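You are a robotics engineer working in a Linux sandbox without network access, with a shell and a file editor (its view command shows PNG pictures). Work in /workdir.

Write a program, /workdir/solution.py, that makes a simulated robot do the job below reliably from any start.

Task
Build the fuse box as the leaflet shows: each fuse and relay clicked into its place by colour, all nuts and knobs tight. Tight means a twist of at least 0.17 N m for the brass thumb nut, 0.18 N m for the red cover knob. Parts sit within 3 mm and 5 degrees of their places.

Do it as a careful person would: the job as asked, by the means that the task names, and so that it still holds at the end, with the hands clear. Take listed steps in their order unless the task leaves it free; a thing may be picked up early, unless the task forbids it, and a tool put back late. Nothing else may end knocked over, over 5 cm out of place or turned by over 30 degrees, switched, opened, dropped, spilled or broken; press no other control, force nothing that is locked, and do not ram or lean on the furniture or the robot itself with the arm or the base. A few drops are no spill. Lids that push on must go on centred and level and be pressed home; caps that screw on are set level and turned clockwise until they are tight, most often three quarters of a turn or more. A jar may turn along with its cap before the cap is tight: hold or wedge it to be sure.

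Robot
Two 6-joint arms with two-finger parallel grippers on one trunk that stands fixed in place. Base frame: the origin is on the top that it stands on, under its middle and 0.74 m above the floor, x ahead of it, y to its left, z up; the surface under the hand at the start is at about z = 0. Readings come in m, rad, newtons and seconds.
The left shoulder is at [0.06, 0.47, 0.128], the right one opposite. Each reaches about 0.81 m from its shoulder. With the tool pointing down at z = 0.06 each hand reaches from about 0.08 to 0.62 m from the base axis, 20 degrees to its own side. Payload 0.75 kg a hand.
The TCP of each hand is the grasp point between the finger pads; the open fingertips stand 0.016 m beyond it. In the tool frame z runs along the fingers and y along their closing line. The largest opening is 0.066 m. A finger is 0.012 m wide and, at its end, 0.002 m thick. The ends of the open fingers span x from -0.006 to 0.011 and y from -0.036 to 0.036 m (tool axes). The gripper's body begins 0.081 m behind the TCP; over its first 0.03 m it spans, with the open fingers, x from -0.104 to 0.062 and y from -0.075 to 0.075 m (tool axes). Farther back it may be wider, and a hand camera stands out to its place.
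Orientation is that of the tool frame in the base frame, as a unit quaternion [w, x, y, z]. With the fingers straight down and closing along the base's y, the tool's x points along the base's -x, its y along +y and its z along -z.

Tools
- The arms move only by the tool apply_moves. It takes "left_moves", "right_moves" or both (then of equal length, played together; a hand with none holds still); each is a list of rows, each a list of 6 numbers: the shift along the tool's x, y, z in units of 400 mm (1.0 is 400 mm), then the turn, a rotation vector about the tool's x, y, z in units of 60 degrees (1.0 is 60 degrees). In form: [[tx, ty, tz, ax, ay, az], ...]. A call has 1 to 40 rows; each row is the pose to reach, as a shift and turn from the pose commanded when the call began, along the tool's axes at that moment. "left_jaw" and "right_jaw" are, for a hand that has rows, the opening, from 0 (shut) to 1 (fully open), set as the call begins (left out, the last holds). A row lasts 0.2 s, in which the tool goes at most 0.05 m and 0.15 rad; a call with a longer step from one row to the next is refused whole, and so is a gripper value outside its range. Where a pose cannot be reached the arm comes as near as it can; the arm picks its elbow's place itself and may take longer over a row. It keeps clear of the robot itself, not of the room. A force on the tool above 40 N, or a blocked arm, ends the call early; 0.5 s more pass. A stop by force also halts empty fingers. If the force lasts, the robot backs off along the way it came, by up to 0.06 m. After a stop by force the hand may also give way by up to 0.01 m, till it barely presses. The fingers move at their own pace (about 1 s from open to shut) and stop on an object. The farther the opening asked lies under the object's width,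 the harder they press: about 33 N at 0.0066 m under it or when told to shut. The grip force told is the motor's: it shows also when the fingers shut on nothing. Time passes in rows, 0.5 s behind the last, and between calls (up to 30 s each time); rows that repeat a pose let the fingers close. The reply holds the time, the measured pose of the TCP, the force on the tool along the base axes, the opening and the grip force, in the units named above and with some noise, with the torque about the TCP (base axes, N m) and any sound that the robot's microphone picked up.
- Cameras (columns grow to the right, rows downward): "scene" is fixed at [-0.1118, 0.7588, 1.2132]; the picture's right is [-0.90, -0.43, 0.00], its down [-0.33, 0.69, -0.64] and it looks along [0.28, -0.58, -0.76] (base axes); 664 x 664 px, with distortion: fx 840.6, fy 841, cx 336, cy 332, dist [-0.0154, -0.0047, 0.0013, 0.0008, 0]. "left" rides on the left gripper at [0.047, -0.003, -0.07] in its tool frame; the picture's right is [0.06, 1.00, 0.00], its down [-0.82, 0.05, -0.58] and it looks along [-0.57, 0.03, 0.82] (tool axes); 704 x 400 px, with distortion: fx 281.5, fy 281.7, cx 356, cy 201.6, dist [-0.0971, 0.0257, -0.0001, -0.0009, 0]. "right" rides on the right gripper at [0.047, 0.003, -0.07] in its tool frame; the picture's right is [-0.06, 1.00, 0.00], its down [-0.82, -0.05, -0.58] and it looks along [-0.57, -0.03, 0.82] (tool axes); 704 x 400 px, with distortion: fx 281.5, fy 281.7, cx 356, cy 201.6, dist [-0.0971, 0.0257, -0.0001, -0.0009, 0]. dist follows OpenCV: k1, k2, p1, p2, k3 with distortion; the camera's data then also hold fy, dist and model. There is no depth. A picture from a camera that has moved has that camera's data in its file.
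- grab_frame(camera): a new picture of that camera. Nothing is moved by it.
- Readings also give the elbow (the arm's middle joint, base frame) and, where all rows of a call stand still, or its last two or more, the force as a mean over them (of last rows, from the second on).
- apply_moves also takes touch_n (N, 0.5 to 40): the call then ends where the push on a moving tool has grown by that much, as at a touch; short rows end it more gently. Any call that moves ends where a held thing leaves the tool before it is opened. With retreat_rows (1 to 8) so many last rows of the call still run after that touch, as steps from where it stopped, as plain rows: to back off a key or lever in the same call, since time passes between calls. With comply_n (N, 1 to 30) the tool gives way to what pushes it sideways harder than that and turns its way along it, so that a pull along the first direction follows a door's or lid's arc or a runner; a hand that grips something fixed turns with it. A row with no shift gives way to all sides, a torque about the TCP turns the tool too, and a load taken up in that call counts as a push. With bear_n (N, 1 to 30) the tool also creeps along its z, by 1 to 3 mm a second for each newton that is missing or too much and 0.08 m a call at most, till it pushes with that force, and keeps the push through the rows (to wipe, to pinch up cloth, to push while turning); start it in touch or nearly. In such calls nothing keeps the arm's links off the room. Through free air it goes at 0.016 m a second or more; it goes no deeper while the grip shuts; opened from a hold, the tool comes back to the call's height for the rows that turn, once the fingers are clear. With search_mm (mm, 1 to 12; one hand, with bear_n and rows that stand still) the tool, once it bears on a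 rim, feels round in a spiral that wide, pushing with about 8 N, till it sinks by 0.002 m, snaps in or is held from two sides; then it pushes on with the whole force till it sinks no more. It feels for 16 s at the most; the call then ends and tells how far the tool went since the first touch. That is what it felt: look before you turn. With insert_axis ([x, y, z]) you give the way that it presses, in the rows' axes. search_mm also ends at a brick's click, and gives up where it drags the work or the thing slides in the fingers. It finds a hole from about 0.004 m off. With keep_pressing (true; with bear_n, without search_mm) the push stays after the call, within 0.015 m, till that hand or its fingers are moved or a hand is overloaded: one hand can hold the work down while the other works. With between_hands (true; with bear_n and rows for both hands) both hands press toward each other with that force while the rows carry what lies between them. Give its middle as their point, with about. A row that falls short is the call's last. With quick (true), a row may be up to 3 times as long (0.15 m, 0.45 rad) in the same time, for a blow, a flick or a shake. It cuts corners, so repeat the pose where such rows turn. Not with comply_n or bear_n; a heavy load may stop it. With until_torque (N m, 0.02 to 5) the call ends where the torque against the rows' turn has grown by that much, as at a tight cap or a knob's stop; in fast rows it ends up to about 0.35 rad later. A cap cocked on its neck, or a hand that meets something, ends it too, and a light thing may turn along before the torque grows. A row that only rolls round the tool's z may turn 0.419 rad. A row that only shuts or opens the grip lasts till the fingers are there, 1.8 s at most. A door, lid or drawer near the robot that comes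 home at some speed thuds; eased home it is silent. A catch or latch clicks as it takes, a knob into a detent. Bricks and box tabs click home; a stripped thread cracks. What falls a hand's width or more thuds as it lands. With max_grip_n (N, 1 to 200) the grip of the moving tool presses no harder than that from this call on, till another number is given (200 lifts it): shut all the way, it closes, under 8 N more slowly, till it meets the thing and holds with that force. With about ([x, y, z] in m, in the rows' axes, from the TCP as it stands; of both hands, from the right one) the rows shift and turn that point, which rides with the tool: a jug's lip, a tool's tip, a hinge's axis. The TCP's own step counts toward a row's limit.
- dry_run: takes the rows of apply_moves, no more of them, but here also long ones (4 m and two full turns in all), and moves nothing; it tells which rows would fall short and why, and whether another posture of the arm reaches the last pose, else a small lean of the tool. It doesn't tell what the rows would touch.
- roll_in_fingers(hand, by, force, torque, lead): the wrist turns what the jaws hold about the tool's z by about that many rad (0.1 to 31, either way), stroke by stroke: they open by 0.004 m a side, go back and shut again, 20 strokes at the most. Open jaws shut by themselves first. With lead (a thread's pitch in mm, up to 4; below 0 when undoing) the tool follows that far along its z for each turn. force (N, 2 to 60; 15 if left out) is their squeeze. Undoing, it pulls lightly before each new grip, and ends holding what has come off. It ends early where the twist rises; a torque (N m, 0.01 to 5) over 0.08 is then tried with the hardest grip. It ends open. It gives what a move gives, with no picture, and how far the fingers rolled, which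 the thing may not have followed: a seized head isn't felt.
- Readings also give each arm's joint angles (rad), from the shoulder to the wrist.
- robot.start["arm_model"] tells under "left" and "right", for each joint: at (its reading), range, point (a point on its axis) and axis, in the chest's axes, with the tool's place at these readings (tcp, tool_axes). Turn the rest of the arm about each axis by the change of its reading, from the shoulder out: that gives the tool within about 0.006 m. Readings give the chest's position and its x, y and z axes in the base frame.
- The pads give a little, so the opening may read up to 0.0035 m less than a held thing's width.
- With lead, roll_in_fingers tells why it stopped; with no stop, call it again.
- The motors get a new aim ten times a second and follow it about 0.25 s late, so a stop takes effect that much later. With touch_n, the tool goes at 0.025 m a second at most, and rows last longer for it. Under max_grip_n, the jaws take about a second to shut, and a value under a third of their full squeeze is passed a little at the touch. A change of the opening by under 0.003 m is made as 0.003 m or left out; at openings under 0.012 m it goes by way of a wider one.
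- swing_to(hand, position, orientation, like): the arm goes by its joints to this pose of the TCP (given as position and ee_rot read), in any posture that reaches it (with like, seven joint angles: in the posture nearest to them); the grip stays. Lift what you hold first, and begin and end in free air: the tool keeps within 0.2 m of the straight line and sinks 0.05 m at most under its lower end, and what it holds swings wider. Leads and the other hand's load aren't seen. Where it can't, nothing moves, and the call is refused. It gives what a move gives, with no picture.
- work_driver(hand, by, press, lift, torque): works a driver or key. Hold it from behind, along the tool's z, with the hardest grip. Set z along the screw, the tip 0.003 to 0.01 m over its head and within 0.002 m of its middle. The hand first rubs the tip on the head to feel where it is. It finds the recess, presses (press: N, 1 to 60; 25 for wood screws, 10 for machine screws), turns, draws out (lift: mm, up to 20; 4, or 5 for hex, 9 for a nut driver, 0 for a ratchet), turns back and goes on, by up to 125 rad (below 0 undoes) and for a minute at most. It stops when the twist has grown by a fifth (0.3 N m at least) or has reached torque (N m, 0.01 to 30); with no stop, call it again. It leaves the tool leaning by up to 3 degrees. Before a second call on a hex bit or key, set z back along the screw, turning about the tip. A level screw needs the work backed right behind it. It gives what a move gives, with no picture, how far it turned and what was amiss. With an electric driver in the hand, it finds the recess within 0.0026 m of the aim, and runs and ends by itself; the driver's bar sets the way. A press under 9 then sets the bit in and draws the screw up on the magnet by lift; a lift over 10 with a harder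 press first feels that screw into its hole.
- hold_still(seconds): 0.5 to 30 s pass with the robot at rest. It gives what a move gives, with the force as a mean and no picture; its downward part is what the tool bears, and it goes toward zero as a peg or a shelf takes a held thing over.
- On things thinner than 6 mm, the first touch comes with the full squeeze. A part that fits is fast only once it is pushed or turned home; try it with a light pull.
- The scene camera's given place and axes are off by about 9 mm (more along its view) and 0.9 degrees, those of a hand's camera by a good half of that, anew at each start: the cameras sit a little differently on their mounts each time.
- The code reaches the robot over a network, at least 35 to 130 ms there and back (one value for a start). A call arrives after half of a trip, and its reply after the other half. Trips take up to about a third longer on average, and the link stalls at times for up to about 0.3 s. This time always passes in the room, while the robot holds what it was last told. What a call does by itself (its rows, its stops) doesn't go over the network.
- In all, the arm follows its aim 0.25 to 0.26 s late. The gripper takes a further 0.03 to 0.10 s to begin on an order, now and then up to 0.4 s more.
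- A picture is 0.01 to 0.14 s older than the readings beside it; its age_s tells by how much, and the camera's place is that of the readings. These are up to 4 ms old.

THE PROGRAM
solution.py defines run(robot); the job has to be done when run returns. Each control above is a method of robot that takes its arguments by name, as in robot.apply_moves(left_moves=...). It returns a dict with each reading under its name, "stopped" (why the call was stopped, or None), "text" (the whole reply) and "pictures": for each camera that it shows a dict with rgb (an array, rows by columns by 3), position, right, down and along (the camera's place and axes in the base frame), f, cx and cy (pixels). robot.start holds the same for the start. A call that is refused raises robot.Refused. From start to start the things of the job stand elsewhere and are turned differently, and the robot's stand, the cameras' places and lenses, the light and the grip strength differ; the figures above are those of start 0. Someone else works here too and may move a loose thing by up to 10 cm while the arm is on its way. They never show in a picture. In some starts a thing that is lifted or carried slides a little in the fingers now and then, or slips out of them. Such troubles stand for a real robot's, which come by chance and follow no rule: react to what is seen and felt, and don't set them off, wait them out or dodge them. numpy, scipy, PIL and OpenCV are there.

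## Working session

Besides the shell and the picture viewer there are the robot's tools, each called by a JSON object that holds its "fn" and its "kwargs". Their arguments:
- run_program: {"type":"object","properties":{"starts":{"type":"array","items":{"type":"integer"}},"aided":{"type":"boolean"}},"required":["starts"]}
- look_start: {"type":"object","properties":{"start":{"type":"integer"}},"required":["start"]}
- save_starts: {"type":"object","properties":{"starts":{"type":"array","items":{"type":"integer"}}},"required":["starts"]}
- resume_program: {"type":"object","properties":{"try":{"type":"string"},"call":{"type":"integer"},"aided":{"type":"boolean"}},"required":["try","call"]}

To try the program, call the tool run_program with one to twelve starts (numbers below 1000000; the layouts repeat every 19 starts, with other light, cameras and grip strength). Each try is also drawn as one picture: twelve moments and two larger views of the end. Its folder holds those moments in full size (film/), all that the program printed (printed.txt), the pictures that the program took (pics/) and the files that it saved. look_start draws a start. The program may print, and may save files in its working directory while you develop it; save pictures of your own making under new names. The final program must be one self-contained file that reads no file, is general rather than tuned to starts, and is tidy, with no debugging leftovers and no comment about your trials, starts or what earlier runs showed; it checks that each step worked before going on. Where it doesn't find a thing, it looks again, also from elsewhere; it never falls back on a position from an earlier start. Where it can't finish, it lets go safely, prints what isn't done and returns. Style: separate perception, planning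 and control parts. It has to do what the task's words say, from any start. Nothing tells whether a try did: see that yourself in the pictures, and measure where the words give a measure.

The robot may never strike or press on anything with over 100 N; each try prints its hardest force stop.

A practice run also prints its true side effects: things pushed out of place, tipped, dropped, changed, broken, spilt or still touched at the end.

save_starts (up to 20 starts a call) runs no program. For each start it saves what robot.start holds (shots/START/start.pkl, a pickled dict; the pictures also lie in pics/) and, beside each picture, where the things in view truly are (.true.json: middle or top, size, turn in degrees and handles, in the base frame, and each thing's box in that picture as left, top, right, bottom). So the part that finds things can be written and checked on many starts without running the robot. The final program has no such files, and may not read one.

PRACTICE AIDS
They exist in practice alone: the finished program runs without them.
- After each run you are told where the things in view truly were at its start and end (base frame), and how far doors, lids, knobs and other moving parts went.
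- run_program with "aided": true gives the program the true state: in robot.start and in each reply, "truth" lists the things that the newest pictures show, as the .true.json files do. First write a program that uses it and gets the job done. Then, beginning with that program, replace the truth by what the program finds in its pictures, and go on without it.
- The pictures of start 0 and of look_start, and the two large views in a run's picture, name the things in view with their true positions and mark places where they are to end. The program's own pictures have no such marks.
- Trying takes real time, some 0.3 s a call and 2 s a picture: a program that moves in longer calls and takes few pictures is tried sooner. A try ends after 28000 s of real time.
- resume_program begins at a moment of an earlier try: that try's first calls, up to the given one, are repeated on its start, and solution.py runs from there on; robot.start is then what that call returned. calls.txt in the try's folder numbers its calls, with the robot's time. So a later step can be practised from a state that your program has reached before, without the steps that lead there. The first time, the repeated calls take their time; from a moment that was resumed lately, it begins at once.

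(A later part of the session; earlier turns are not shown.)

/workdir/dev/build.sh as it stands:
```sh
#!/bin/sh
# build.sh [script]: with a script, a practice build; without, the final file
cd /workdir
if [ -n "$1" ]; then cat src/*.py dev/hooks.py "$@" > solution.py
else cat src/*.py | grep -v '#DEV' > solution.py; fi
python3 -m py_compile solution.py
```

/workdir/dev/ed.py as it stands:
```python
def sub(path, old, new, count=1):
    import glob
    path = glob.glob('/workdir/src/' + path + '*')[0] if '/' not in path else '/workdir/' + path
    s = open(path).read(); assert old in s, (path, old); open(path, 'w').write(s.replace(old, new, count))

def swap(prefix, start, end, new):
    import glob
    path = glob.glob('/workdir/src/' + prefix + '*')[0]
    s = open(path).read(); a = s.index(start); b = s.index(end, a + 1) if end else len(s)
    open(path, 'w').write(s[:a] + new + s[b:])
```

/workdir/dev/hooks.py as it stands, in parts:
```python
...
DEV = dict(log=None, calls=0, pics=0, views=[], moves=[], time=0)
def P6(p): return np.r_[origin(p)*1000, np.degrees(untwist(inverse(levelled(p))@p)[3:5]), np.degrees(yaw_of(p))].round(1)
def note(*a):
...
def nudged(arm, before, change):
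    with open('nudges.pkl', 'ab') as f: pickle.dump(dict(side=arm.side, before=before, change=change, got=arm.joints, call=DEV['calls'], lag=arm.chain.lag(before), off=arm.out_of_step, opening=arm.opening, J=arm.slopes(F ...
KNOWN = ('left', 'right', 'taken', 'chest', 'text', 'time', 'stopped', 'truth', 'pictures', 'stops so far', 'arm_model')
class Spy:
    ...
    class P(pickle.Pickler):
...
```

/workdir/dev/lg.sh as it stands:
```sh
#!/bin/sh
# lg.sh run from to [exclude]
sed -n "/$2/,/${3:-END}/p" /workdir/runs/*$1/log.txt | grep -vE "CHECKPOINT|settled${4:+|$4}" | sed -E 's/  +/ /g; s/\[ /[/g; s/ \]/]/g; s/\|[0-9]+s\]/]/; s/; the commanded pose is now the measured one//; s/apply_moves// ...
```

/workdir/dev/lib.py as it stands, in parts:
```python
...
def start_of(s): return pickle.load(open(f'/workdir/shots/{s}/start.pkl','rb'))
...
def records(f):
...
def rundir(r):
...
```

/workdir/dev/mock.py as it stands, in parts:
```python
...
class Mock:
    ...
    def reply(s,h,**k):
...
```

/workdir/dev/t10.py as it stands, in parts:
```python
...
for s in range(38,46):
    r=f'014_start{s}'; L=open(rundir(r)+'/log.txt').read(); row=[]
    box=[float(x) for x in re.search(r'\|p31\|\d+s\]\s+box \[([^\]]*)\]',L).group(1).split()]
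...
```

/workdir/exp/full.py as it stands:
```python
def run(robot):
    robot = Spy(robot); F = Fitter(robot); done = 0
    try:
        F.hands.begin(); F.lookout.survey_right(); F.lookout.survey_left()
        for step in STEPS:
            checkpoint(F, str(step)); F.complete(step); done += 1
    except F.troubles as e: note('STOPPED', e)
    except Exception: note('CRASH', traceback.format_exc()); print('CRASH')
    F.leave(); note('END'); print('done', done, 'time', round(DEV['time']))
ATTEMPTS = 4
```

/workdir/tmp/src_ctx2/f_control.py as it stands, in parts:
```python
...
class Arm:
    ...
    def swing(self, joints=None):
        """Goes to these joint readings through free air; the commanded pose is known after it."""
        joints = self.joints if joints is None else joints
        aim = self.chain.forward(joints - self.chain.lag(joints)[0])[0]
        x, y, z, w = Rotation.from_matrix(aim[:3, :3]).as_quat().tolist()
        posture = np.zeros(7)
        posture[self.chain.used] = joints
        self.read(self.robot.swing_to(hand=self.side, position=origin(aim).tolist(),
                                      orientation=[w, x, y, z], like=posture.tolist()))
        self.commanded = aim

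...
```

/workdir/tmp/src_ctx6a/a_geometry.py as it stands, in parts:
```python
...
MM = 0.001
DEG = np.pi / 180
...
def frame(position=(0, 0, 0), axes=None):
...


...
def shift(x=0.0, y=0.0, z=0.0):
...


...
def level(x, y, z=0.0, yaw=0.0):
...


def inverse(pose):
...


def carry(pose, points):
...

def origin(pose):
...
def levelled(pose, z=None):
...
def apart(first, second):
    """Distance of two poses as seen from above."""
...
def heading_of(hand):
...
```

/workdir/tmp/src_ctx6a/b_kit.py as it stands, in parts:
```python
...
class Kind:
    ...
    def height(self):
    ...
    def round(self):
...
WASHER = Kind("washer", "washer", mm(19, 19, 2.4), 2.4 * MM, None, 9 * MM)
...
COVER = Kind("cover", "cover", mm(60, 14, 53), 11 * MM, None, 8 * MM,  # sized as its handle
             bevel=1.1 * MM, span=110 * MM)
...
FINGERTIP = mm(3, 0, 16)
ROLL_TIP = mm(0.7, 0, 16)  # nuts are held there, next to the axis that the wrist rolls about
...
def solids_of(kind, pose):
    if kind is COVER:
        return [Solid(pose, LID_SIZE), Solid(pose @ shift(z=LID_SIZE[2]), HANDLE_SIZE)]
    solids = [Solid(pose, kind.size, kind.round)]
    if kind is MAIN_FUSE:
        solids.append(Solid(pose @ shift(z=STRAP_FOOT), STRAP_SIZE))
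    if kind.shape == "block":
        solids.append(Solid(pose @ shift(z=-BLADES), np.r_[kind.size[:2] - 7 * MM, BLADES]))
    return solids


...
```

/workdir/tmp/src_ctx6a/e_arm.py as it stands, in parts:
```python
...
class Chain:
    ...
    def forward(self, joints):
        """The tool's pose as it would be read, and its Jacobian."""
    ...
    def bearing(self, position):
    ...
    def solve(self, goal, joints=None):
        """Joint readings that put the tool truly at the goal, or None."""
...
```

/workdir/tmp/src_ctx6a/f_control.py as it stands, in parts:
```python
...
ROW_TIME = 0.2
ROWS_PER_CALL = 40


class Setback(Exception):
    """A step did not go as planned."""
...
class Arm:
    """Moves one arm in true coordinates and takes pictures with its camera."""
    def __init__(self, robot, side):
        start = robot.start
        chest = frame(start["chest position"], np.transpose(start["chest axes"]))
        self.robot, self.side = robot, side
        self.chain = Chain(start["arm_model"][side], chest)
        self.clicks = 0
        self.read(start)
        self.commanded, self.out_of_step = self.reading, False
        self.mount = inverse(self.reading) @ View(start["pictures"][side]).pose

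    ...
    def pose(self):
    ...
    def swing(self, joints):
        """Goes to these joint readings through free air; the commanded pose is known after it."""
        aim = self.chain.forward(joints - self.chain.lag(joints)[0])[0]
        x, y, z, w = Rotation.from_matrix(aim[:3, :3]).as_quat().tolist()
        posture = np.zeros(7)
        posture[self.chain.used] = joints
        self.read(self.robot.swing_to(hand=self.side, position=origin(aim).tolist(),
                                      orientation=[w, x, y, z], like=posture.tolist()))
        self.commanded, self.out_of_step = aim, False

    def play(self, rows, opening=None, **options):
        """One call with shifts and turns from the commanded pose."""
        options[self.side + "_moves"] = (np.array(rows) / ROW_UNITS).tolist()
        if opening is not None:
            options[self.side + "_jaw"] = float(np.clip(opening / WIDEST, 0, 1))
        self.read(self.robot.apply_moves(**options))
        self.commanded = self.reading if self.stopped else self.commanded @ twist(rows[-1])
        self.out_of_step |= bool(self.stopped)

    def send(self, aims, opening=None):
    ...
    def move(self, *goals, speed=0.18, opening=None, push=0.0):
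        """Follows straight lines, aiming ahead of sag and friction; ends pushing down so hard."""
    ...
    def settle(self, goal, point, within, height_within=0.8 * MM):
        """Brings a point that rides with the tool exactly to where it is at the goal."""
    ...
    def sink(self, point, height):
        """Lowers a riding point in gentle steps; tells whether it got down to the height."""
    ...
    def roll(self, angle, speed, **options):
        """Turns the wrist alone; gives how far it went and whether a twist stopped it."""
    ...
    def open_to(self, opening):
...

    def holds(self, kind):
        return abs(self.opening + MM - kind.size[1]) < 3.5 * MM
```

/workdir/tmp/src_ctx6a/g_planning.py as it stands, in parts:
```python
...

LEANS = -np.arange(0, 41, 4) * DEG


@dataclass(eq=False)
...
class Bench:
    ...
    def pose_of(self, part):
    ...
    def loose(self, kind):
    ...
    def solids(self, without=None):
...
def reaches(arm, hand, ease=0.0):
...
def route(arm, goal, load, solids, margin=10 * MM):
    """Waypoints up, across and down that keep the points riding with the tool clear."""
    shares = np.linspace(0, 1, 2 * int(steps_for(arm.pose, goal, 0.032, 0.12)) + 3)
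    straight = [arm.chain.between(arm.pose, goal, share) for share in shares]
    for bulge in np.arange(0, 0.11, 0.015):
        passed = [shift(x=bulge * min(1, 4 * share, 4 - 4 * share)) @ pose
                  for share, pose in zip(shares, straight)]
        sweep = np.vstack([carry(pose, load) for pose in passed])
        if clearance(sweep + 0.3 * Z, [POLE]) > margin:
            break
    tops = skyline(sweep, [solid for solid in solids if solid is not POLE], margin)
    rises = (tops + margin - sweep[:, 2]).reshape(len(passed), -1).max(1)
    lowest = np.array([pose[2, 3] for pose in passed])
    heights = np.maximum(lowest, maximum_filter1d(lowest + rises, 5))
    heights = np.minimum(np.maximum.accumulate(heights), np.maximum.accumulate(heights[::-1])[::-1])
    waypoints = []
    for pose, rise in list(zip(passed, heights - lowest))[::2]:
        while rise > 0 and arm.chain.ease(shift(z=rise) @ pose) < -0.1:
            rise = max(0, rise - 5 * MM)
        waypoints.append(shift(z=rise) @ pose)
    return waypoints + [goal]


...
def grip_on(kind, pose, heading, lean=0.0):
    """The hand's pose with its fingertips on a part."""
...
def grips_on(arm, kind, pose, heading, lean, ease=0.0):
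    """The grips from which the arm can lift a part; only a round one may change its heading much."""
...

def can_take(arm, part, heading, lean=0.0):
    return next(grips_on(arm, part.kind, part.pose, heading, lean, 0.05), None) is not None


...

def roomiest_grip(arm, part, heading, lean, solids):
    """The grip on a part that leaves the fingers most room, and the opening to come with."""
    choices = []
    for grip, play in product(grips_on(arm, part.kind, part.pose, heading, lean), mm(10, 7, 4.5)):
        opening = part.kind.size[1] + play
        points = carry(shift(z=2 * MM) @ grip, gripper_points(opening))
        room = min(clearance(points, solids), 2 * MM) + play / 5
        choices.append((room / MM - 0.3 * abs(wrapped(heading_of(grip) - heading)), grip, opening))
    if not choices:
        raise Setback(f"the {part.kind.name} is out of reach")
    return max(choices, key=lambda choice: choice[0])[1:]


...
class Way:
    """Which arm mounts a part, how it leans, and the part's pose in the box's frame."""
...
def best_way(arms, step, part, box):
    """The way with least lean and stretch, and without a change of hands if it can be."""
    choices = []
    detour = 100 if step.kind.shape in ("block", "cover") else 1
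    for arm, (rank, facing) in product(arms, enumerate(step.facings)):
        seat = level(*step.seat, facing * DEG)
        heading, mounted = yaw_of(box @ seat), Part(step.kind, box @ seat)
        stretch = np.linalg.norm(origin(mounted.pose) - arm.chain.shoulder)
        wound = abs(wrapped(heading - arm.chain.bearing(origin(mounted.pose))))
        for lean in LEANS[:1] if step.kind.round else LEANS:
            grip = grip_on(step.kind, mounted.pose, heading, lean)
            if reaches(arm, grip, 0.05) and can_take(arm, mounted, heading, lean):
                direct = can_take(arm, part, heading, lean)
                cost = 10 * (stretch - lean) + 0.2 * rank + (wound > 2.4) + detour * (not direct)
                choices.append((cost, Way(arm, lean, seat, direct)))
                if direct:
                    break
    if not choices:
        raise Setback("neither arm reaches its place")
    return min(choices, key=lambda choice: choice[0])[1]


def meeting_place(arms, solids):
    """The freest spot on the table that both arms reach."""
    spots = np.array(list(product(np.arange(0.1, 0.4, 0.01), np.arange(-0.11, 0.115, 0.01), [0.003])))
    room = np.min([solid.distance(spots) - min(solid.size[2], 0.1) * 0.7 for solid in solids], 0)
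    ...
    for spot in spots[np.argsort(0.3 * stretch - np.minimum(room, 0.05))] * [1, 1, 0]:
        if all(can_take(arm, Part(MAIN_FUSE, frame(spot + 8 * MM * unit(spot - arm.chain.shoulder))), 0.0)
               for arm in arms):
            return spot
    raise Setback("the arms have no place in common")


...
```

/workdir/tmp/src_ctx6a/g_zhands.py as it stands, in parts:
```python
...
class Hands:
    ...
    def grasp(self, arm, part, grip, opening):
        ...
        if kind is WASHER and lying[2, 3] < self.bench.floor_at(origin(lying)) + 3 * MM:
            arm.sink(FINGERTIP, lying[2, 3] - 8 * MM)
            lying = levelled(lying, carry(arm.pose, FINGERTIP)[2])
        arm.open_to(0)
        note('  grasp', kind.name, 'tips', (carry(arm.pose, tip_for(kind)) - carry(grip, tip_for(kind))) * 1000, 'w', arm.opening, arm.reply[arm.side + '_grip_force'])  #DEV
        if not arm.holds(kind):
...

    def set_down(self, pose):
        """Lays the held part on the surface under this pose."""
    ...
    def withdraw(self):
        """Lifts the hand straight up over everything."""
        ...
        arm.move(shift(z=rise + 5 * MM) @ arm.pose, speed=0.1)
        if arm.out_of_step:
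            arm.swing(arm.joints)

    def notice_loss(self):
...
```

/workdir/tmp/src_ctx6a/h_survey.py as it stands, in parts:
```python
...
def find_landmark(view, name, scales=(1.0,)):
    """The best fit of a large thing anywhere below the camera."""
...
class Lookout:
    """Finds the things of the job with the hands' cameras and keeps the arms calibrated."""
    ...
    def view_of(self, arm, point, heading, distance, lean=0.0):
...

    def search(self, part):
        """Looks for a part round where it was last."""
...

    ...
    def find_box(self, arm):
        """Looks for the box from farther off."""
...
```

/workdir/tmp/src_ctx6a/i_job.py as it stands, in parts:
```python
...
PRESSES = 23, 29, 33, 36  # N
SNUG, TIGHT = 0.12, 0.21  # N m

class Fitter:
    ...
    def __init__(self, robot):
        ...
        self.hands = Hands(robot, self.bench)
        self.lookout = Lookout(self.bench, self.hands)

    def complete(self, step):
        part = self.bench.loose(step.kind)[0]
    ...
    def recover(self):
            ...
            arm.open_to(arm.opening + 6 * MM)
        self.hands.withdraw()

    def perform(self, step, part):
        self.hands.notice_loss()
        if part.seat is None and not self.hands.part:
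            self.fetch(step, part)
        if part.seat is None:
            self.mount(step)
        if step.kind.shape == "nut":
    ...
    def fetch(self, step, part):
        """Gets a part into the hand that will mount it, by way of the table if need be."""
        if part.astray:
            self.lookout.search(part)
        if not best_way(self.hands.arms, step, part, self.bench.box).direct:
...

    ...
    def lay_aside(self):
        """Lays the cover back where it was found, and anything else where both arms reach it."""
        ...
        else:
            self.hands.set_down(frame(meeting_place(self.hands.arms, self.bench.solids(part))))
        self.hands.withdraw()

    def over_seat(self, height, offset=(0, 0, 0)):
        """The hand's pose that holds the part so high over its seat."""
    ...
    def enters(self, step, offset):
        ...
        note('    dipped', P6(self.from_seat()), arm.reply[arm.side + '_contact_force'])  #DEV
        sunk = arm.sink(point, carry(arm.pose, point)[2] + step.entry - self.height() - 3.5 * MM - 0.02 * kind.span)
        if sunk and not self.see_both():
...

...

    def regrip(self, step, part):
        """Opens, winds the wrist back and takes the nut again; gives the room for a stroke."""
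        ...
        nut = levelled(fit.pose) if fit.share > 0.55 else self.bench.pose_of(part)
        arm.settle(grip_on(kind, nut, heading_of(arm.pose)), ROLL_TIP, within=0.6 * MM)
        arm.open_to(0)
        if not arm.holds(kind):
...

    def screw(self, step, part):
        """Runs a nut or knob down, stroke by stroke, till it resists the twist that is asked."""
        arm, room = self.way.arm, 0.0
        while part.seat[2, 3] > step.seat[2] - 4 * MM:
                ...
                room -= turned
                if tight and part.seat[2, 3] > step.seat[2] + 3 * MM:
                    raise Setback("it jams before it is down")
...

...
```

```bash
cd /workdir/dev; cat > n2.py <<'E'
from lib import *
N=[n for r in sorted(glob.glob('../runs/015_*')+glob.glob('../runs/014_*')) for n in records(r+'/nudges.pkl') if not n['off']]
j3=np.array([n['before'][2] for n in N]); d=np.array([n['got']-n['before']-n['change'] for n in N])*1000
tip=np.array([n['J'][:3]@(n['got']-n['before']-n['change']) for n in N])*1000
for lo,hi in((0.3,.55),(.55,.7),(.7,.85),(.85,1),(1,1.2),(1.2,1.5),(1.5,1.8),(1.8,2.1),(2.1,3)):
    m=(j3>=lo)&(j3<hi)
    if m.sum(): print(lo,hi,m.sum(),'med',np.median(d[m],0).round(1),'p80abs',np.percentile(abs(d[m]),80,axis=0).round(1),'tip',np.percentile(abs(tip[m]),80,axis=0).round(1))
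class R: start=start_of(0)
a=Arm(R,'left'); print(a.chain.limits.T, a.chain.pivots, a.chain.rest)
for q3 in (0,.1,.2,.3,.5,.7,.9,1.1):
    q=np.array([0,1.,q3,0,0,0]); P,J=a.chain.forward(q); w=origin(P)-P[:3,2]*np.linalg.norm(origin(a.chain.tool)-a.chain.pivots[4]); print(q3,np.linalg.norm(w-a.chain.shoulder).round(4),end='; ')
M=[m for r in sorted(glob.glob('../runs/015_*')) for m in records(r+'/moves.pkl') if not m['push']]
j3=np.array([m['goal'][2] for m in M]); d=np.array([m['got']-m['goal'] for m in M])*1000; ms=np.array([m['miss'][:3] for m in M])*1000; print()
for lo,hi in((0.3,.55),(.55,.7),(.7,.85),(.85,1),(1,1.2),(1.2,1.5),(1.5,1.8),(1.8,2.1),(2.1,3)):
    m=(j3>=lo)&(j3<hi)
    if m.sum(): print(lo,hi,m.sum(),'med',np.median(d[m],0).round(1),'p80abs',np.percentile(abs(d[m]),80,axis=0).round(1),'tip',np.median(ms[m],0).round(1),np.percentile(abs(ms[m]),80,axis=0).round(1))
E
python3 n2.py
```

```text
0.55 0.7 3 med [ 1.7 -0.8  8.1 -1.6  0.8  0.3] p80abs [ 2.   3.9 11.6  3.2  7.8  1.3] tip [1.5 2.  3. ]
0.7 0.85 182 med [ 0.8 -0.9  9.5  0.  -2.   0.6] p80abs [ 2.6  5.8 18.2  2.1  7.5  2.2] tip [1.7 2.2 4.6]
0.85 1 87 med [ 0.2 -2.1  3.8 -0.2 -0.3  0.2] p80abs [ 0.8  7.7 10.9  2.2  5.1  1.6] tip [0.9 1.8 3.7]
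1 1.2 110 med [-0.  -0.4  0.1 -0.3 -0.2 -0. ] p80abs [0.4 5.3 2.3 1.8 3.9 1. ] tip [0.6 0.7 2.4]
1.2 1.5 1197 med [ 0.1 -0.5 -0.2 -0.   0.2 -0. ] p80abs [0.9 6.1 2.9 1.9 3.9 1.7] tip [0.5 0.9 3.2]
1.5 1.8 961 med [ 0.  -0.5 -0.1 -0.   0.1 -0. ] p80abs [0.7 6.3 1.8 1.8 3.3 2.4] tip [0.5 0.9 3. ]
1.8 2.1 555 med [ 0.  -0.2 -0.1 -0.  -0.  -0. ] p80abs [0.8 2.3 0.7 2.1 3.1 2.3] tip [0.5 0.7 0.8]
2.1 3 422 med [-0.  -0.2 -0.1  0.   0.1 -0.1] p80abs [1.2 3.4 0.7 2.7 3.6 3.6] tip [0.5 0.7 0.9]
[[-3.05 -1.82  0.03 -3.05 -1.83 -3.05]
 [ 3.05  1.22  3.11  3.05  2.2   3.05]] [[0.06 0.47 0.08]
 [0.06 0.47 0.13]
 [0.1  0.47 0.43]
 [0.3  0.47 0.41]
 [0.4  0.47 0.4 ]
 [0.4  0.47 0.3 ]] [ 0.   -0.07  1.73 -0.    1.49  0.  ]
0 0.6029; 0.1 0.6051; 0.2 0.6058; 0.3 0.605; 0.5 0.5989; 0.7 0.5867; 0.9 0.5687; 1.1 0.545; 
0.3 0.55 12 med [ 1.  -1.8  6.  -0.3 -3.7  0.3] p80abs [ 3.1 17.2 44.2  3.1 21.4  3.1] tip [-0.5  0.7 -0.5] [2.7 2.  5.3]
0.55 0.7 28 med [ 1.2 -0.3 -0.7 -0.1  0.6  0.7] p80abs [ 2.3  9.5 19.   1.6  8.8  3.3] tip [-0.7 -0.  -0.3] [1.4 1.5 3.9]
0.7 0.85 57 med [ 0.3  0.2  3.2 -0.2  0.2  0.4] p80abs [ 1.6  7.2 14.9  2.7  6.4  3.3] tip [ 0.   0.2 -1.2] [1.2 1.9 3.5]
0.85 1 59 med [-0.1  1.  -0.4 -0.4  1.2 -0.4] p80abs [1.9 4.6 7.8 2.2 5.5 2.8] tip [ 0.1  0.2 -0.4] [1.  0.9 2.2]
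1 1.2 146 med [ 0.1  1.4 -0.8 -0.2  0.5 -0.3] p80abs [1.8 4.5 5.9 2.8 4.6 2.8] tip [-0.1 -0.  -0.2] [1.2 1.  2. ]
1.2 1.5 411 med [ 0.   0.8 -1.  -0.1  1.  -0.1] p80abs [1.9 4.1 5.6 2.3 4.3 3.4] tip [0.  0.1 0. ] [0.9 1.2 1.8]
1.5 1.8 550 med [-0.   0.4 -0.6 -0.2  0.6 -0.1] p80abs [2.1 4.4 4.8 2.4 3.5 3.3] tip [0.  0.1 0. ] [1.1 1.1 1.3]
1.8 2.1 328 med [-0.1  1.5 -2.  -0.1  0.7 -0.5] p80abs [2.3 4.8 4.8 2.8 3.6 3.7] tip [0.3 0.3 0. ] [1.  1.1 1.3]
2.1 3 266 med [ 0.  -0.  -1.  -0.3  0.   0.1] p80abs [3.3 5.  4.2 2.8 3.8 5.3] tip [0.2 0.2 0.2] [1.2 1.1 1.1]
```

```bash
cd /workdir/dev; cat > n3.py <<'E'
from lib import *
r=rundir('015_start51')
E=[(m['call'],'move',m['goal'][2],(m['got']-m['goal'])*1000,m['miss'][:3]*1000) for m in records(r+'/moves.pkl') if m['side']=='left']
E+=[(n['call'],'nudge',n['before'][2],(n['got']-n['before']-n['change'])*1000,n['change']*1000) for n in records(r+'/nudges.pkl') if n['side']=='left']
c0=[int(l[1:l.index('|')]) for l in open(r+'/log.txt') if 'STEP part 18' in l][0]
for e in sorted(E,key=lambda e:e[0]):
    if c0<=e[0]<c0+75 and (e[1]=='move' or e[0]<c0+28): print(e[0],e[1],round(e[2],3),e[3].round(0),e[4].round(1))
E
python3 n3.py | sed -E 's/  +/ /g'
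```

```text
867 move 2.068 [ 3. -8. -1. -4. 5. -6.] [-0.5 0.8 2.4]
869 move 2.254 [ 3. -7. 0. -0. 7. -3.] [-1.3 0.3 1.9]
870 move 2.286 [ 4. -10. 1. 1. 4. -1.] [-1.4 -0.3 2.3]
871 nudge 2.287 [ 7. -9. 0. 0. 6. 0.] [-4.9 8.6 0. 0. -5.6 -0. ]
872 nudge 2.287 [ 7. -8. -0. 0. 4. 3.] [-6.8 8.5 0. 0. -6. -0. ]
873 nudge 2.287 [ 6. -8. 0. 0. 9. -0.] [-7.1 7.7 0. 0. -0. -0. ]
874 nudge 2.287 [ 1. -7. 0. 0. 3. -2.] [ -6. 7.3 0. 0. -12.8 -0. ]
875 nudge 2.287 [ 0. -7. 1. -0. 3. 0.] [ 0. 7.1 0. -0. -0. -0. ]
876 nudge 2.288 [ 1. -6. 0. -0. 10. 1.] [ 0. 6.3 0. -0. -7.7 -0. ]
877 nudge 2.288 [ 0. -2. 0. 1. 5. -0.] [ 0. 6.3 0. -0. -10. 0. ]
878 nudge 2.288 [ 0. 0. 0. 1. 5. -1.] [ 0. 0. 0. -5.3 -4.8 0. ]
879 nudge 2.288 [ 4. -5. 1. -1. 0. 3.] [ 0. 14.9 0. 0. 0. 0. ]
881 move 2.258 [ 2. -7. 7. 0. -0. 3.] [-1.7 1.5 -0.1]
882 move 0.522 [ 4. -24. 58. 5. -22. 2.] [-4.1 3.2 -3.9]
884 move 0.494 [ 3. -11. 39. -2. -15. 3.] [-2. 2.1 -5.5]
886 move 0.729 [ 4. -6. 30. -2. -17. 4.] [-2.4 1.6 -5.6]
887 nudge 0.759 [ 5. -11. 23. 0. -13. 2.] [ -3.3 -10.4 0. 0. -8.4 -0. ]
888 nudge 0.782 [ 6. -0. 17. 1. -10. 5.] [-5.4 -0. 0. 0. -7.1 -5.7]
889 nudge 0.799 [ -1. -4. 23. 2. -12. -5.] [ -6.3 -11. 0. 0. -5.2 -5.9]
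890 nudge 0.822 [ 3. 1. 13. -3. -8. 3.] [ 0. -8.7 0. -0. -8.6 0. ]
891 nudge 0.835 [-0. 6. 10. 0. -8. -0.] [ 0. -8.5 0. -3.7 -4.3 0. ]
892 nudge 0.845 [ 0. -3. 15. 0. -7. 0.] [ 0. -11.2 0. 0. -0. 0. ]
897 move 0.723 [ 0. -11. 15. 2. 1. -1.] [-1.3 2.4 1.7]
908 move 0.723 [ 1. -4. 18. -0. -9. 2.] [-1.1 1.3 -3.3]
919 move 0.723 [ 2. -5. 22. 0. -4. -3.] [-1.7 2.9 -3.5]
930 move 0.723 [ 2. -4. 16. 2. 0. 0.] [-2.2 2.4 -2.5]
```

```bash
cd /workdir/dev; cat > n4.py <<'E'
from lib import *
r=rundir('015_start51')
for m in records(r+'/moves.pkl'):
    if m['side']=='left' and m['call']<870: print(m['call'],round(m['goal'][2],1),(m['miss'][:3]*1000).round(0).astype(int),end=';')
print()
for r in sorted(glob.glob('../runs/015_*')):
  for side in ('left','right'):
    M=[m for m in records(r+'/moves.pkl') if m['side']==side and not m['push']]
    A=np.array([m['miss'][:3]*1000 for m in M]); n=len(A)//15
    print(r[-2:],side[0],' '.join(str(np.median(A[15*i:15*i+15],0).round(0).astype(int)) for i in range(min(n,8))))
E
python3 n4.py | sed -E 's/  +/ /g; s/\[ /[/g'; grep -v "apply_moves" ../runs/015_start51/calls.txt | grep -v grab | head; grep -n "apply_moves" ../runs/015_start51/calls.txt | sed -n 30,32p | cut -c1-300
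```

```text
28 1.7 [0 0 1];30 1.8 [1 0 0];32 1.8 [1 0 -1];34 0.4 [0 1 3];36 0.8 [1 -1 -2];38 1.1 [1 0 0];40 1.6 [-1 -1 0];42 2.1 [1 -1 0];45 2.0 [1 1 0];47 1.6 [0 1 0];49 1.7 [0 -1 0];51 1.4 [0 1 0];53 1.7 [2 -1 0];55 1.6 [-1 -1 0];57 1.5 [0 0 0];59 1.6 [1 -1 0];60 1.6 [1 -2 2];65 1.6 [-1 2 -1];66 1.4 [-1 1 1];67 1.4 [0 -1 1];69 1.3 [1 0 0];70 1.6 [-1 0 1];95 1.7 [0 0 0];97 1.8 [0 1 -2];98 1.8 [1 -1 0];102 1.8 [-1 2 -1];103 1.4 [0 1 0];104 1.4 [0 -2 2];106 1.3 [2 -1 -3];107 1.6 [-2 0 -1];132 1.5 [0 0 -1];134 1.7 [-1 0 -1];135 1.7 [1 0 1];138 1.6 [-1 1 -1];139 1.4 [1 0 1];140 1.4 [1 -2 2];142 1.3 [2 -1 -1];143 1.6 [-1 -1 1];170 1.7 [0 1 -1];172 1.9 [1 0 -1];173 1.9 [-1 0 0];177 1.9 [0 0 -1];178 1.4 [1 1 0];179 1.4 [0 0 2];181 1.3 [1 0 -3];182 1.6 [-1 1 0];274 1.7 [-1 0 0];276 1.9 [0 -1 -1];277 1.9 [-1 1 -1];281 1.9 [-1 0 -3];282 0.9 [-2 1 -1];283 1.0 [-2 1 0];285 0.8 [-1 0 -1];286 1.6 [-2 1 1];867 2.1 [0 1 2];869 2.3 [-1 0 2];
40 l [0 0 0] [0 0 0] [0 0 0]
40 r [1 0 0] [0 0 0] [0 0 1] [1 1 0] [0 0 0]
41 l [0 0 1] [0 0 0] [0 -1 1]
41 r [1 0 0] [0 0 -1] [0 0 -1] [0 0 0] [0 0 0]
46 l [1 0 0] [0 0 0] [0 0 0]
46 r [0 0 1] [0 1 0] [0 0 0] [1 0 0] [0 0 0]
47 l [0 0 0] [0 0 0] [0 0 0]
47 r [0 0 0] [0 0 0] [0 0 0] [0 1 0]
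48 l [0 -1 0] [0 0 0] [0 -1 0]
48 r [0 0 0] [0 0 0] [0 0 0] [0 0 0] [-1 0 -1]
49 l [0 0 0] [0 0 -1] [0 0 0] [0 1 -1]
49 r [1 1 0] [0 0 -1] [0 0 0] [0 0 0] [0 0 0] [0 0 0] [0 1 0] [0 0 0]
50 l [0 0 0] [0 0 0] [0 0 0]
50 r [0 0 0] [0 1 0] [0 0 -1] [0 0 0] [0 0 0]
51 l [0 0 0] [0 0 0] [0 0 -1] [-1 1 0] [-2 2 0] [-2 2 1] [-1 3 0]
51 r [1 0 0] [0 0 0] [0 -1 0] [0 0 -1] [0 0 -1] [1 0 0] [0 0 0] [0 0 0]
52 l [0 0 0] [0 0 0] [0 0 0]
52 r [0 0 0] [0 0 0] [0 0 -1] [0 0 0] [0 0 -1]
53 l [0 0 0] [-1 0 0]
53 r [1 0 0] [0 0 0] [0 0 -1] [0 1 -1]
54 l [0 0 0] [0 0 0] [0 0 0]
54 r [1 0 1] [0 0 0] [0 0 0] [0 1 0] [0 0 1] [1 2 2]
55 l [0 0 0] [0 0 0] [0 1 -1]
55 r [0 0 0] [0 0 0] [0 0 -1] [0 1 1] [0 0 0] [0 1 1]
1 2.0 s swing_to
2 3.3 s swing_to
261 537.6 s swing_to
271 562.6 s swing_to
365 743.9 s swing_to
59:59 168.6 s apply_moves
60:60 170.7 s apply_moves
61:61 172.1 s apply_moves
```

```bash
cd /workdir; for r in runs/015_*; do echo -n "${r: -2}: "; grep "grasp washer" $r/log.txt | sed -E 's/\[ +/[/g; s/ +\]/]/g' | awk '{printf "%s %s %s | ", $7,$9,$10}'; echo; done; dev/lg.sh 015_start53 "STEP part 2" SETBACK | head -12; grep -h -B3 -A3 "blocked" runs/015_*/log.txt | grep -v settled | cut -c1-220 | head
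```

```text
40: -0.78] 0.0165 30.5 | 3.98] 0.0173 31.1 | -1.11] 0.0167 30.5 | 4.18] 0.0175 31.2 | 
41: 1.16] 0.0174 32.6 | 0.92] 0.0166 32.9 | 1.15] 0.0166 33.7 | 1.25] 0.0176 33.6 | 
46: 0.72] 0.0167 26.9 | 0.8] 0.0177 26.9 | -1.94] 0.018 26.8 | 0.5] 0.0167 27.3 | 
47: -2.21] 0.0177 32.7 | 0.57] 0.0173 32.9 | -0.53] 0.0177 33.0 | 0.44] 0.0173 33.1 | 
48: -0.4] 0.0178 27.1 | -0.03] 0.0168 27.0 | -1.26] 0.0178 26.8 | 0.11] 0.0173 26.7 | 
49: -0.44] 0.0167 33.2 | -3.32] 0.0167 33.3 | -2.8] 0.0179 32.9 | 0.52] 0.0 26.1 | -2.26] 0.0167 32.7 | 
50: -3.13] 0.0179 27.5 | 4.3] 0.0171 27.3 | -2.64] 0.0179 27.3 | 4.32] 0.0174 27.6 | 
51: -1.71] 0.0179 26.2 | 1.26] 0.0168 25.7 | -0.95] 0.0177 26.2 | 1.18] 0.0168 25.9 | 
52: -1.17] 0.0178 32.8 | 1.97] 0.0172 32.9 | -0.91] 0.0176 33.1 | 2.36] 0.0164 32.5 | 
53: -2.49] 0.018 22.7 | 1.13] 0.0168 23.0 | 
54: 1.03] 0.0175 25.8 | 1.25] 0.0173 26.1 | 1.41] 0.0178 25.8 | 1.05] 0.017 26.3 | 
55: -2.49] 0.0176 32.6 | 0.87] 0.0168 32.8 | 0.82] 0.0176 32.8 | -0.65] 0.0168 33.5 | 
[105|p33] STEP part 2 (washer) right 0.0 90.0
[108|p34] locate washer [156.3 0.6 -0.1 -0. 0. -0.1] [-0.38 1.51 -0.06] 48 1.0
[116|p34] grasp washer tips [0.43 -0.84 1.13] w 0.0168 23.0
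[118|p34] <   7 (right hand): the held thing left the tool 
[118|p34] SETBACK part 2 (washer)  7 (right hand): the held thing left the tool
[599|p99|1145s]     press 29 [0.7, 6.7, 22.7] [-0.39 -0.32 -1.57]
[602|p99|1150s] CHECKPOINT 602 part 17 (green fuse)
[602|p99|1150s] STEP part 17 (green fuse) right 0.0 180.0
[603|p99|1153s]    < apply_moves stopped in row 11 (right hand): the arm was blocked (arm near the robot's body); the commanded pose is now the measured one {}
[603|p99|1153s] SETBACK part 17 (green fuse) stopped in row 11 (right hand): the arm was blocked (arm near the robot's body); the commanded pose is now the measured one
[603|p99|1153s] CHECKPOINT 603 setback
[605|p99|1155s] STEP part 17 (green fuse) right 0.0 180.0
[607|p100|1158s] locate green fuse [ 216.4 -553.4   15.9   -0.    -0.   -91.1] [-0.45  0.37 -0.05] 55 0.95
```

```bash
cd /workdir/dev; cat > p1.py <<'E'
from ed import *
# control
sub('f_','self.commanded, self.out_of_step = self.reading, False','self.commanded = self.reading')
sub('f_','self.commanded, self.out_of_step = aim, False','self.commanded = aim')
sub('f_','        self.out_of_step |= bool(self.stopped)\n','')
sub('dev/hooks.py','off=arm.out_of_step','off=False')
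sub('f_','''    def holds(self, kind):''','''    def shut(self, squeeze=FULL_SQUEEZE):
        self.play(np.zeros((2, 6)), 0, max_grip_n=squeeze)

    def holds(self, kind):''')
sub('f_','ROWS_PER_CALL = 40\n','ROWS_PER_CALL = 40\nFULL_SQUEEZE, LIGHT_SQUEEZE = 200, 15  # N\n')
# planning
sub('g_p','LEANS = -np.arange(0, 41, 4) * DEG\n','LEANS = -np.arange(0, 41, 4) * DEG\nWELL_BENT = 0.95  # rad; a straighter elbow makes the arm less exact\n')
sub('g_p','''    rises = (tops''','''    if apart(arm.pose, goal) > 0.08:
        tops = np.maximum(tops, COVER.height)
    rises = (tops''')
swap('g_p','def can_take','def roomiest_grip','''def bend_to_take(arm, part, heading, lean=0.0):
    """How far the elbow is bent when the arm takes a part so; 0 if it cannot."""
    grip = next(grips_on(arm, part.kind, part.pose, heading, lean, 0.05), None)
    return 0.0 if grip is None else arm.chain.solve(grip)[2]


def easiest_take(arms, part):
    """Arm, heading and lean for taking a part wherever it lies, as upright as can be."""
    arms = sorted(arms, key=lambda arm: np.linalg.norm(origin(part.pose) - arm.chain.shoulder))
    swivels = [0] if part.kind.round else [0, np.pi]
    for least, lean, arm, swivel in product((WELL_BENT, 0), LEANS, arms, swivels):
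        heading = arm.chain.bearing(origin(part.pose)) + swivel
        if bend_to_take(arm, part, heading, lean) > least:
            return arm, heading, lean
    raise Setback(f"the {part.kind.name} is out of reach")


''')
swap('g_p','''            if reaches(arm, grip, 0.05) and can_take''','    if not choices:\n        raise Setback("neither','''            mounting = reaches(arm, grip, 0.05) and bend_to_take(arm, mounted, heading, lean)
            if not mounting:
                continue
            taking = bend_to_take(arm, part, heading, lean)
            direct = taking > (WELL_BENT if handy else 0)
            straightness = max(0, WELL_BENT - min(mounting, taking if direct else mounting))
            cost = (10 * (stretch - lean + straightness) + 0.2 * rank + (wound > 2.4)
                    + (0 if direct else 1 if handy else 100))
            choices.append((cost, Way(arm, lean, seat, direct)))
            if direct and not straightness:
                break
''')
sub('g_p','''    detour = 100 if step.kind.shape in ("block", "cover") else 1\n''','''    handy = step.kind.shape not in ("block", "cover")  # it is easily passed on by way of the table\n''')
sub('g_p','all(can_take(arm','all(bend_to_take(arm')
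# hands
sub('g_z','''            arm.sink(FINGERTIP, lying[2, 3] - 8 * MM)
            lying = levelled(lying, carry(arm.pose, FINGERTIP)[2])
        arm.open_to(0)''','''            arm.sink(FINGERTIP, lying[2, 3] - 8 * MM)
            arm.move(shift(z=arm.pose[2, 3] - grip[2, 3] - MM) @ grip, push=3)
            lying = levelled(lying, carry(arm.pose, FINGERTIP)[2])
        arm.shut(LIGHT_SQUEEZE if kind is WASHER else FULL_SQUEEZE)''')
sub('g_z','''        if arm.out_of_step:
            arm.swing(arm.joints)''','''        with suppress(arm.robot.Refused):
            arm.swing(arm.joints)''')
# lookout
sub('h_','''    def search(self, part):''','''    def look_over(self, arm, spot):
        """Looks at the table round a spot, in case the cover or the box has been moved there."""
        heading = heading_of(arm.pose)
        view = self.view_of(arm, carry(level(*spot[:2], 0, heading), 0.04 * X), heading, 0.25, 10 * DEG)
        for cover in self.bench.loose(COVER):
            fit = find_landmark(view, "cover")
            note('  look over', P6(fit.pose), round(fit.matched), round(fit.share, 2))  #DEV
            if fit.share > 0.7 and fit.matched > 55 and apart(fit.pose, cover.pose) > 10 * MM:
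                cover.pose = self.places["cover"] = levelled(fit.pose, 0)

    def search(self, part):''')
# job
sub('i_','''        self.hands.withdraw()

    def perform(self, step, part):
        self.hands.notice_loss()
''','''        self.hands.withdraw()
        self.lookout.find_box(arm if self.hands.part else self.hands.right)

    def perform(self, step, part):
        self.hands.notice_loss()
        if self.hands.part and not self.way:
            self.lay_aside()
''')
sub('i_','''        self.lookout = Lookout(self.bench, self.hands)
''','''        self.lookout = Lookout(self.bench, self.hands)
        self.way = None  # for the part at hand, once the arm that mounts it goes for it
''')
sub('i_','''        if part.astray:
            self.lookout.search(part)''','''        self.way = None
        if part.astray:
            self.lookout.search(part)''')
sub('i_','''            self.hands.set_down(frame(meeting_place(''','''            self.lookout.look_over(self.hands.working, meeting_place(self.hands.arms, self.bench.solids(part)))
            self.hands.set_down(frame(meeting_place(''')
sub('i_','''        sunk = arm.sink(''','''        if kind.shape == "block":
            arm.move(self.over_seat(min(self.height(), step.entry) - 1.5 * MM, offset), push=8)
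            return self.height() < step.entry - 3 * MM
        sunk = arm.sink(''')
sub('i_','def regrip(self, step, part):','def regrip(self, step, part, tip):')
sub('i_','''        arm.settle(grip_on(kind, nut, heading_of(arm.pose)), ROLL_TIP, within=0.6 * MM)
        arm.open_to(0)''','''        arm.settle(grip_on(kind, nut, heading_of(arm.pose)) @ frame(ROLL_TIP - tip), tip, within=0.6 * MM)
        arm.shut()''')
swap('i_','''        arm, room = self.way.arm, 0.0''','''                if tight and part.seat''','''        arm, room, torque = self.way.arm, 0.0, TIGHT + 0.02
        while part.seat[2, 3] > step.seat[2] - 4 * MM:
            if room < 0.8:
                room = self.regrip(step, part, ROLL_TIP)
            turned, snug = arm.roll(room, 1.0, until_torque=SNUG)
            room -= turned
            part.seat = part.seat @ shift(z=-step.kind.pitch * max(turned, 0.5) / (2 * np.pi))
            note('  stroke', round(turned, 2), 'z', round(part.seat[2, 3] * 1000, 1), 'tips', carry(inverse(self.bench.pose_of(part)), carry(arm.pose, ROLL_TIP)) * 1000, arm.reply[arm.side + '_moment'], arm.opening)  #DEV
            if not arm.holds(step.kind):
                raise Setback("it has left the fingers")
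            if snug:
                self.regrip(step, part, FINGERTIP)
                turned, tight = arm.roll(0.7, 0.2, until_torque=torque)
                note('  tighten', round(turned, 3), tight, arm.opening)  #DEV
                room, torque = 0.0, max(torque - 0.01, TIGHT)
''')
sub('i_','SNUG, TIGHT = 0.12, 0.21','SNUG, TIGHT = 0.12, 0.19')
E
python3 p1.py; cd ..; grep -n "can_take\|out_of_step" src/*.py; dev/lg.sh 015_start51 "STEP part 18" SETBACK | head -20;  dev/lg.sh 015_start47 "STEP part 3" END | grep -E "SETBACK|<|locate|disc" | head -20
```

```text
[865|p107] STEP part 18 (cover) left 0.0 0.0
[868|p108] locate cover [222.2 254.9 -0.3 -0. -0.2 -79.4] [0.36 -0.29 -0.32] 149 1.0
[880|p108] grasp cover tips [-1.69 0.61 1.06] w 0.0136 25.7
[883|p109] hold [0.6 -0.1 -0.3 -0.1 -0.6 0.2] 66 0.92
[883|p109] box [205.9 -58.8 0.2 -0. -0.1 -41.8] [0.6 -0.1 -0.3] 249 0.59
[885|p110] hold [0.4 -0. -0. -0.1 0.1 0.] 67 0.92
[885|p110] box [206.2 -58.6 0.2 -0. -0. -41.8] [0. 0.3 0.] 280 0.61
[895|p110] dipped [-1.4 -0.1 16.5 -1. -2.4 -0.1] [2.3, -8.2, 3.7]
[896|p110] miss [-2.8 1.2 16.6 -0.7 -2.3 -0.1] [2.3, -5.0, 4.7]
[906|p110] dipped [-2.9 0.3 16.7 -0.5 -1.9 0.1] [3.0, -11.4, 6.3]
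[907|p110] miss [-3. 0.4 16.6 -0.5 -2. 0.1] [4.9, -15.4, 8.1]
[917|p110] dipped [-2.2 0.3 16.3 -0.1 -0.9 0.3] [2.1, -4.1, 0.6]
[918|p110] miss [-2.5 0.4 16.3 -0. -0.8 0.3] [5.4, -15.5, 7.1]
[928|p110] dipped [-2.9 0.5 16.8 0.5 -1.6 -0.2] [-1.6, 6.4, -2.1]
[929|p110] miss [-3.5 0.6 16.3 0.6 -1.5 -0.2] [3.1, -10.8, 1.8]
[939|p110] dipped [-2.5 1.6 16.5 0.5 -1.1 0.1] [0.1, -1.1, -0.2]
[940|p110] miss [-2.7 1.6 16.4 0.6 -1. 0.1] [4.7, -17.1, 7.2]
[950|p110] dipped [-0.7 -0.1 16.7 -0.3 -3.3 -0.1] [2.7, -8.5, 3.5]
[951|p110] miss [-1.4 0.7 16.7 -0.1 -3.2 -0.] [3.0, -8.6, 7.8]
[961|p110] dipped [-3.5 0.7 16.5 0.6 -1.1 0.2] [1.9, -7.8, 2.2]
[135|p38] locate washer [107.9 90.7 -0.1 -0. 0. 0.] [1.01 1.71 -0.09] 43 0.89
[158|p42] locate brass nut [377.7 264. 7. 0. -0. -0.] [0.47 0.17 0.42] 48 0.93
[166|p42] <   5 (left hand): the force on the tool passed its limit at 52 N (the readings are from after the stop) 
[166|p42] SETBACK part 4 (brass nut)  5 (left hand): the force on the tool passed its limit at 52 N (the readings are from after the stop)
[171|p43] SETBACK part 4 (brass nut) it does not show in the fingers
[196|p55] SETBACK part 4 (brass nut) the brass nut was not found
[221|p67] SETBACK part 4 (brass nut) the brass nut was not found
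```

```bash
cd /workdir/dev; python3 -c "
from ed import *
sub('h_','if fit.share > 0.6 and fit.matched > 70:','if fit.share > 0.45 and fit.matched * fit.share > 45:')"
export OMP_NUM_THREADS=1; (python3 mock.py 0 1 2 3 4 5 6 7 8 9 > ../tmp/m1.txt 2>&1 &  python3 mock.py 10 11 12 13 14 15 16 17 18 > ../tmp/m2.txt 2>&1; wait); cat ../tmp/m1.txt ../tmp/m2.txt | cut -c1-330
```

```text
0 r r r r r r r r r r r r r r r r r r28 r r t 112 [ 58  67  91  31  29  28  95 100] 1081 calls 483 pics 100 cpu 34 ["hit right part 3 (washer) ['mount', 'mv', 'move'] [24. 19. 16.] z10 -1"]
1 r r r r r r r r r r r r r r r r r r28 l r t 112 [58 66 92 31 31 27 66 90] 1058 calls 470 pics 98 cpu 31 []
2 r r r r r r r r r r r r r r r r r l20 l r t 112 [59 67 91 31 30 33 60 90] 1056 calls 471 pics 98 cpu 34 []
3 r r r r r r r r r r r r r r r r r r32 r r t 111 [60 67 92 31 31 28 97 96] 1092 calls 483 pics 100 cpu 37 ["hit right part 10 (red fuse) ['withdraw', 'mv', 'move'] [248. 116.  30.] z10 -3", "hit right part 11 (yellow fuse) ['withdraw', 'mv', 'move'] [248. 116.  30.] z10 -1", "hit right part 6 (grey relay) ['withdraw', 'mv', 'mo
4 r r r r r r r r r r r r r r r r r l16 l r t 112 [59 67 91 31 30 35 60 88] 1051 calls 470 pics 98 cpu 34 []
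5 r r r r r r r r r r r r r r r r r r36 l r t 112 [59 67 91 31 30 28 67 90] 1056 calls 470 pics 98 cpu 33 []
6 r r r r r r r r r r r r r r r r r r40 r r t 110 [60 67 92 31 30 29 97 95] 1087 calls 483 pics 100 cpu 34 []
7 r r r r r r r r r r r r r r r r r l8 l r t 111 [60 67 93 31 30 33 58 91] 1056 calls 469 pics 98 cpu 35 ["hit right part 10 (red fuse) ['withdraw', 'mv', 'move'] [248. 116.  30.] z10 -9", "hit right part 11 (yellow fuse) ['withdraw', 'mv', 'move'] [248. 116.  30.] z10 -4", "hit right part 12 (green fuse) ['withdraw', 'mv', 'mov
8 r r r r r r r r r r r r r r r r r r28 r r t 111 [ 59  68  93  31  30  28  98 100] 1093 calls 484 pics 100 cpu 34 []
9 r r r r r r r r r r r r r r r r r l8 l r t 111 [59 66 91 31 30 33 59 90] 1043 calls 469 pics 98 cpu 40 ["hit right part 10 (red fuse) ['withdraw', 'mv', 'move'] [248. 116.  30.] z10 -2", "hit right part 6 (grey relay) ['withdraw', 'mv', 'move'] [248. 116.  30.] z10 -2"]
10 r r r r r r r r r r r r r r r r r l8 l r t 111 [60 68 92 31 30 34 58 90] 1052 calls 469 pics 98 cpu 35 ["hit right part 10 (red fuse) ['withdraw', 'mv', 'move'] [248. 116.  30.] z10 -3", "hit right part 11 (yellow fuse) ['withdraw', 'mv', 'move'] [248. 116.  30.] z10 -2", "hit right part 6 (grey relay) ['withdraw', 'mv', 'mov
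11 r r r r r r r r r r r r r r r r r r24 l r t 112 [58 67 91 31 31 28 66 90] 1060 calls 471 pics 98 cpu 29 []
12 r r r r r r r r r r r r r r r r r l8 l r t 111 [58 67 91 32 31 33 59 88] 1056 calls 470 pics 98 cpu 39 ["hit right part 10 (red fuse) ['withdraw', 'mv', 'move'] [248. 116.  30.] z10 -3", "hit right part 11 (yellow fuse) ['withdraw', 'mv', 'move'] [248. 116.  30.] z10 -1", "hit right part 6 (grey relay) ['withdraw', 'mv', 'mov
13 r r r r r r4 r r r r r r r r r r r l8 l r t 111 [59 67 92 32 31 32 58 90] 1057 calls 470 pics 98 cpu 35 ["hit right part 10 (red fuse) ['mount', 'enters', 'mv', 'move'] [248. 116.  30.] z10 -2", "hit right part 10 (red fuse) ['withdraw', 'mv', 'move'] [248. 116.  30.] z10 -14", "hit right part 11 (yellow fuse) ['mount', 'ente
14 r r r r r r r r r r r r r r r r r r28 l r t 112 [58 67 91 32 30 28 66 90] 1046 calls 469 pics 98 cpu 34 []
15 r r r r r r r r r r r r r r r r r r40 r r t 112 [59 68 92 31 31 28 98 95] 1094 calls 483 pics 100 cpu 33 ["hit right part 10 (red fuse) ['withdraw', 'mv', 'move'] [248. 116.  30.] z10 -3", "hit right part 11 (yellow fuse) ['withdraw', 'mv', 'move'] [248. 116.  30.] z10 -1", "hit right part 6 (grey relay) ['withdraw', 'mv', 'm
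16 r r r r r r r r r r r r r r r r r r32 l r t 111 [60 68 92 31 30 28 66 90] 1054 calls 469 pics 98 cpu 33 []
17 r r r r r r r r r r r r r r r r r l12 l r t 111 [60 68 92 31 29 34 62 89] 1048 calls 469 pics 98 cpu 33 ["hit right part 10 (red fuse) ['withdraw', 'mv', 'move'] [248. 116.  30.] z10 -5", "hit right part 11 (yellow fuse) ['withdraw', 'mv', 'move'] [248. 116.  30.] z10 -3", "hit right part 12 (green fuse) ['withdraw', 'mv', 'm
18 r r r r r r r r r r r r r r r r r r36 r r t 111 [59 67 92 31 30 29 97 95] 1085 calls 483 pics 100 cpu 34 []
```

```bash
cd /workdir; dev/build.sh exp/full.py
```

```text
(no output)
```

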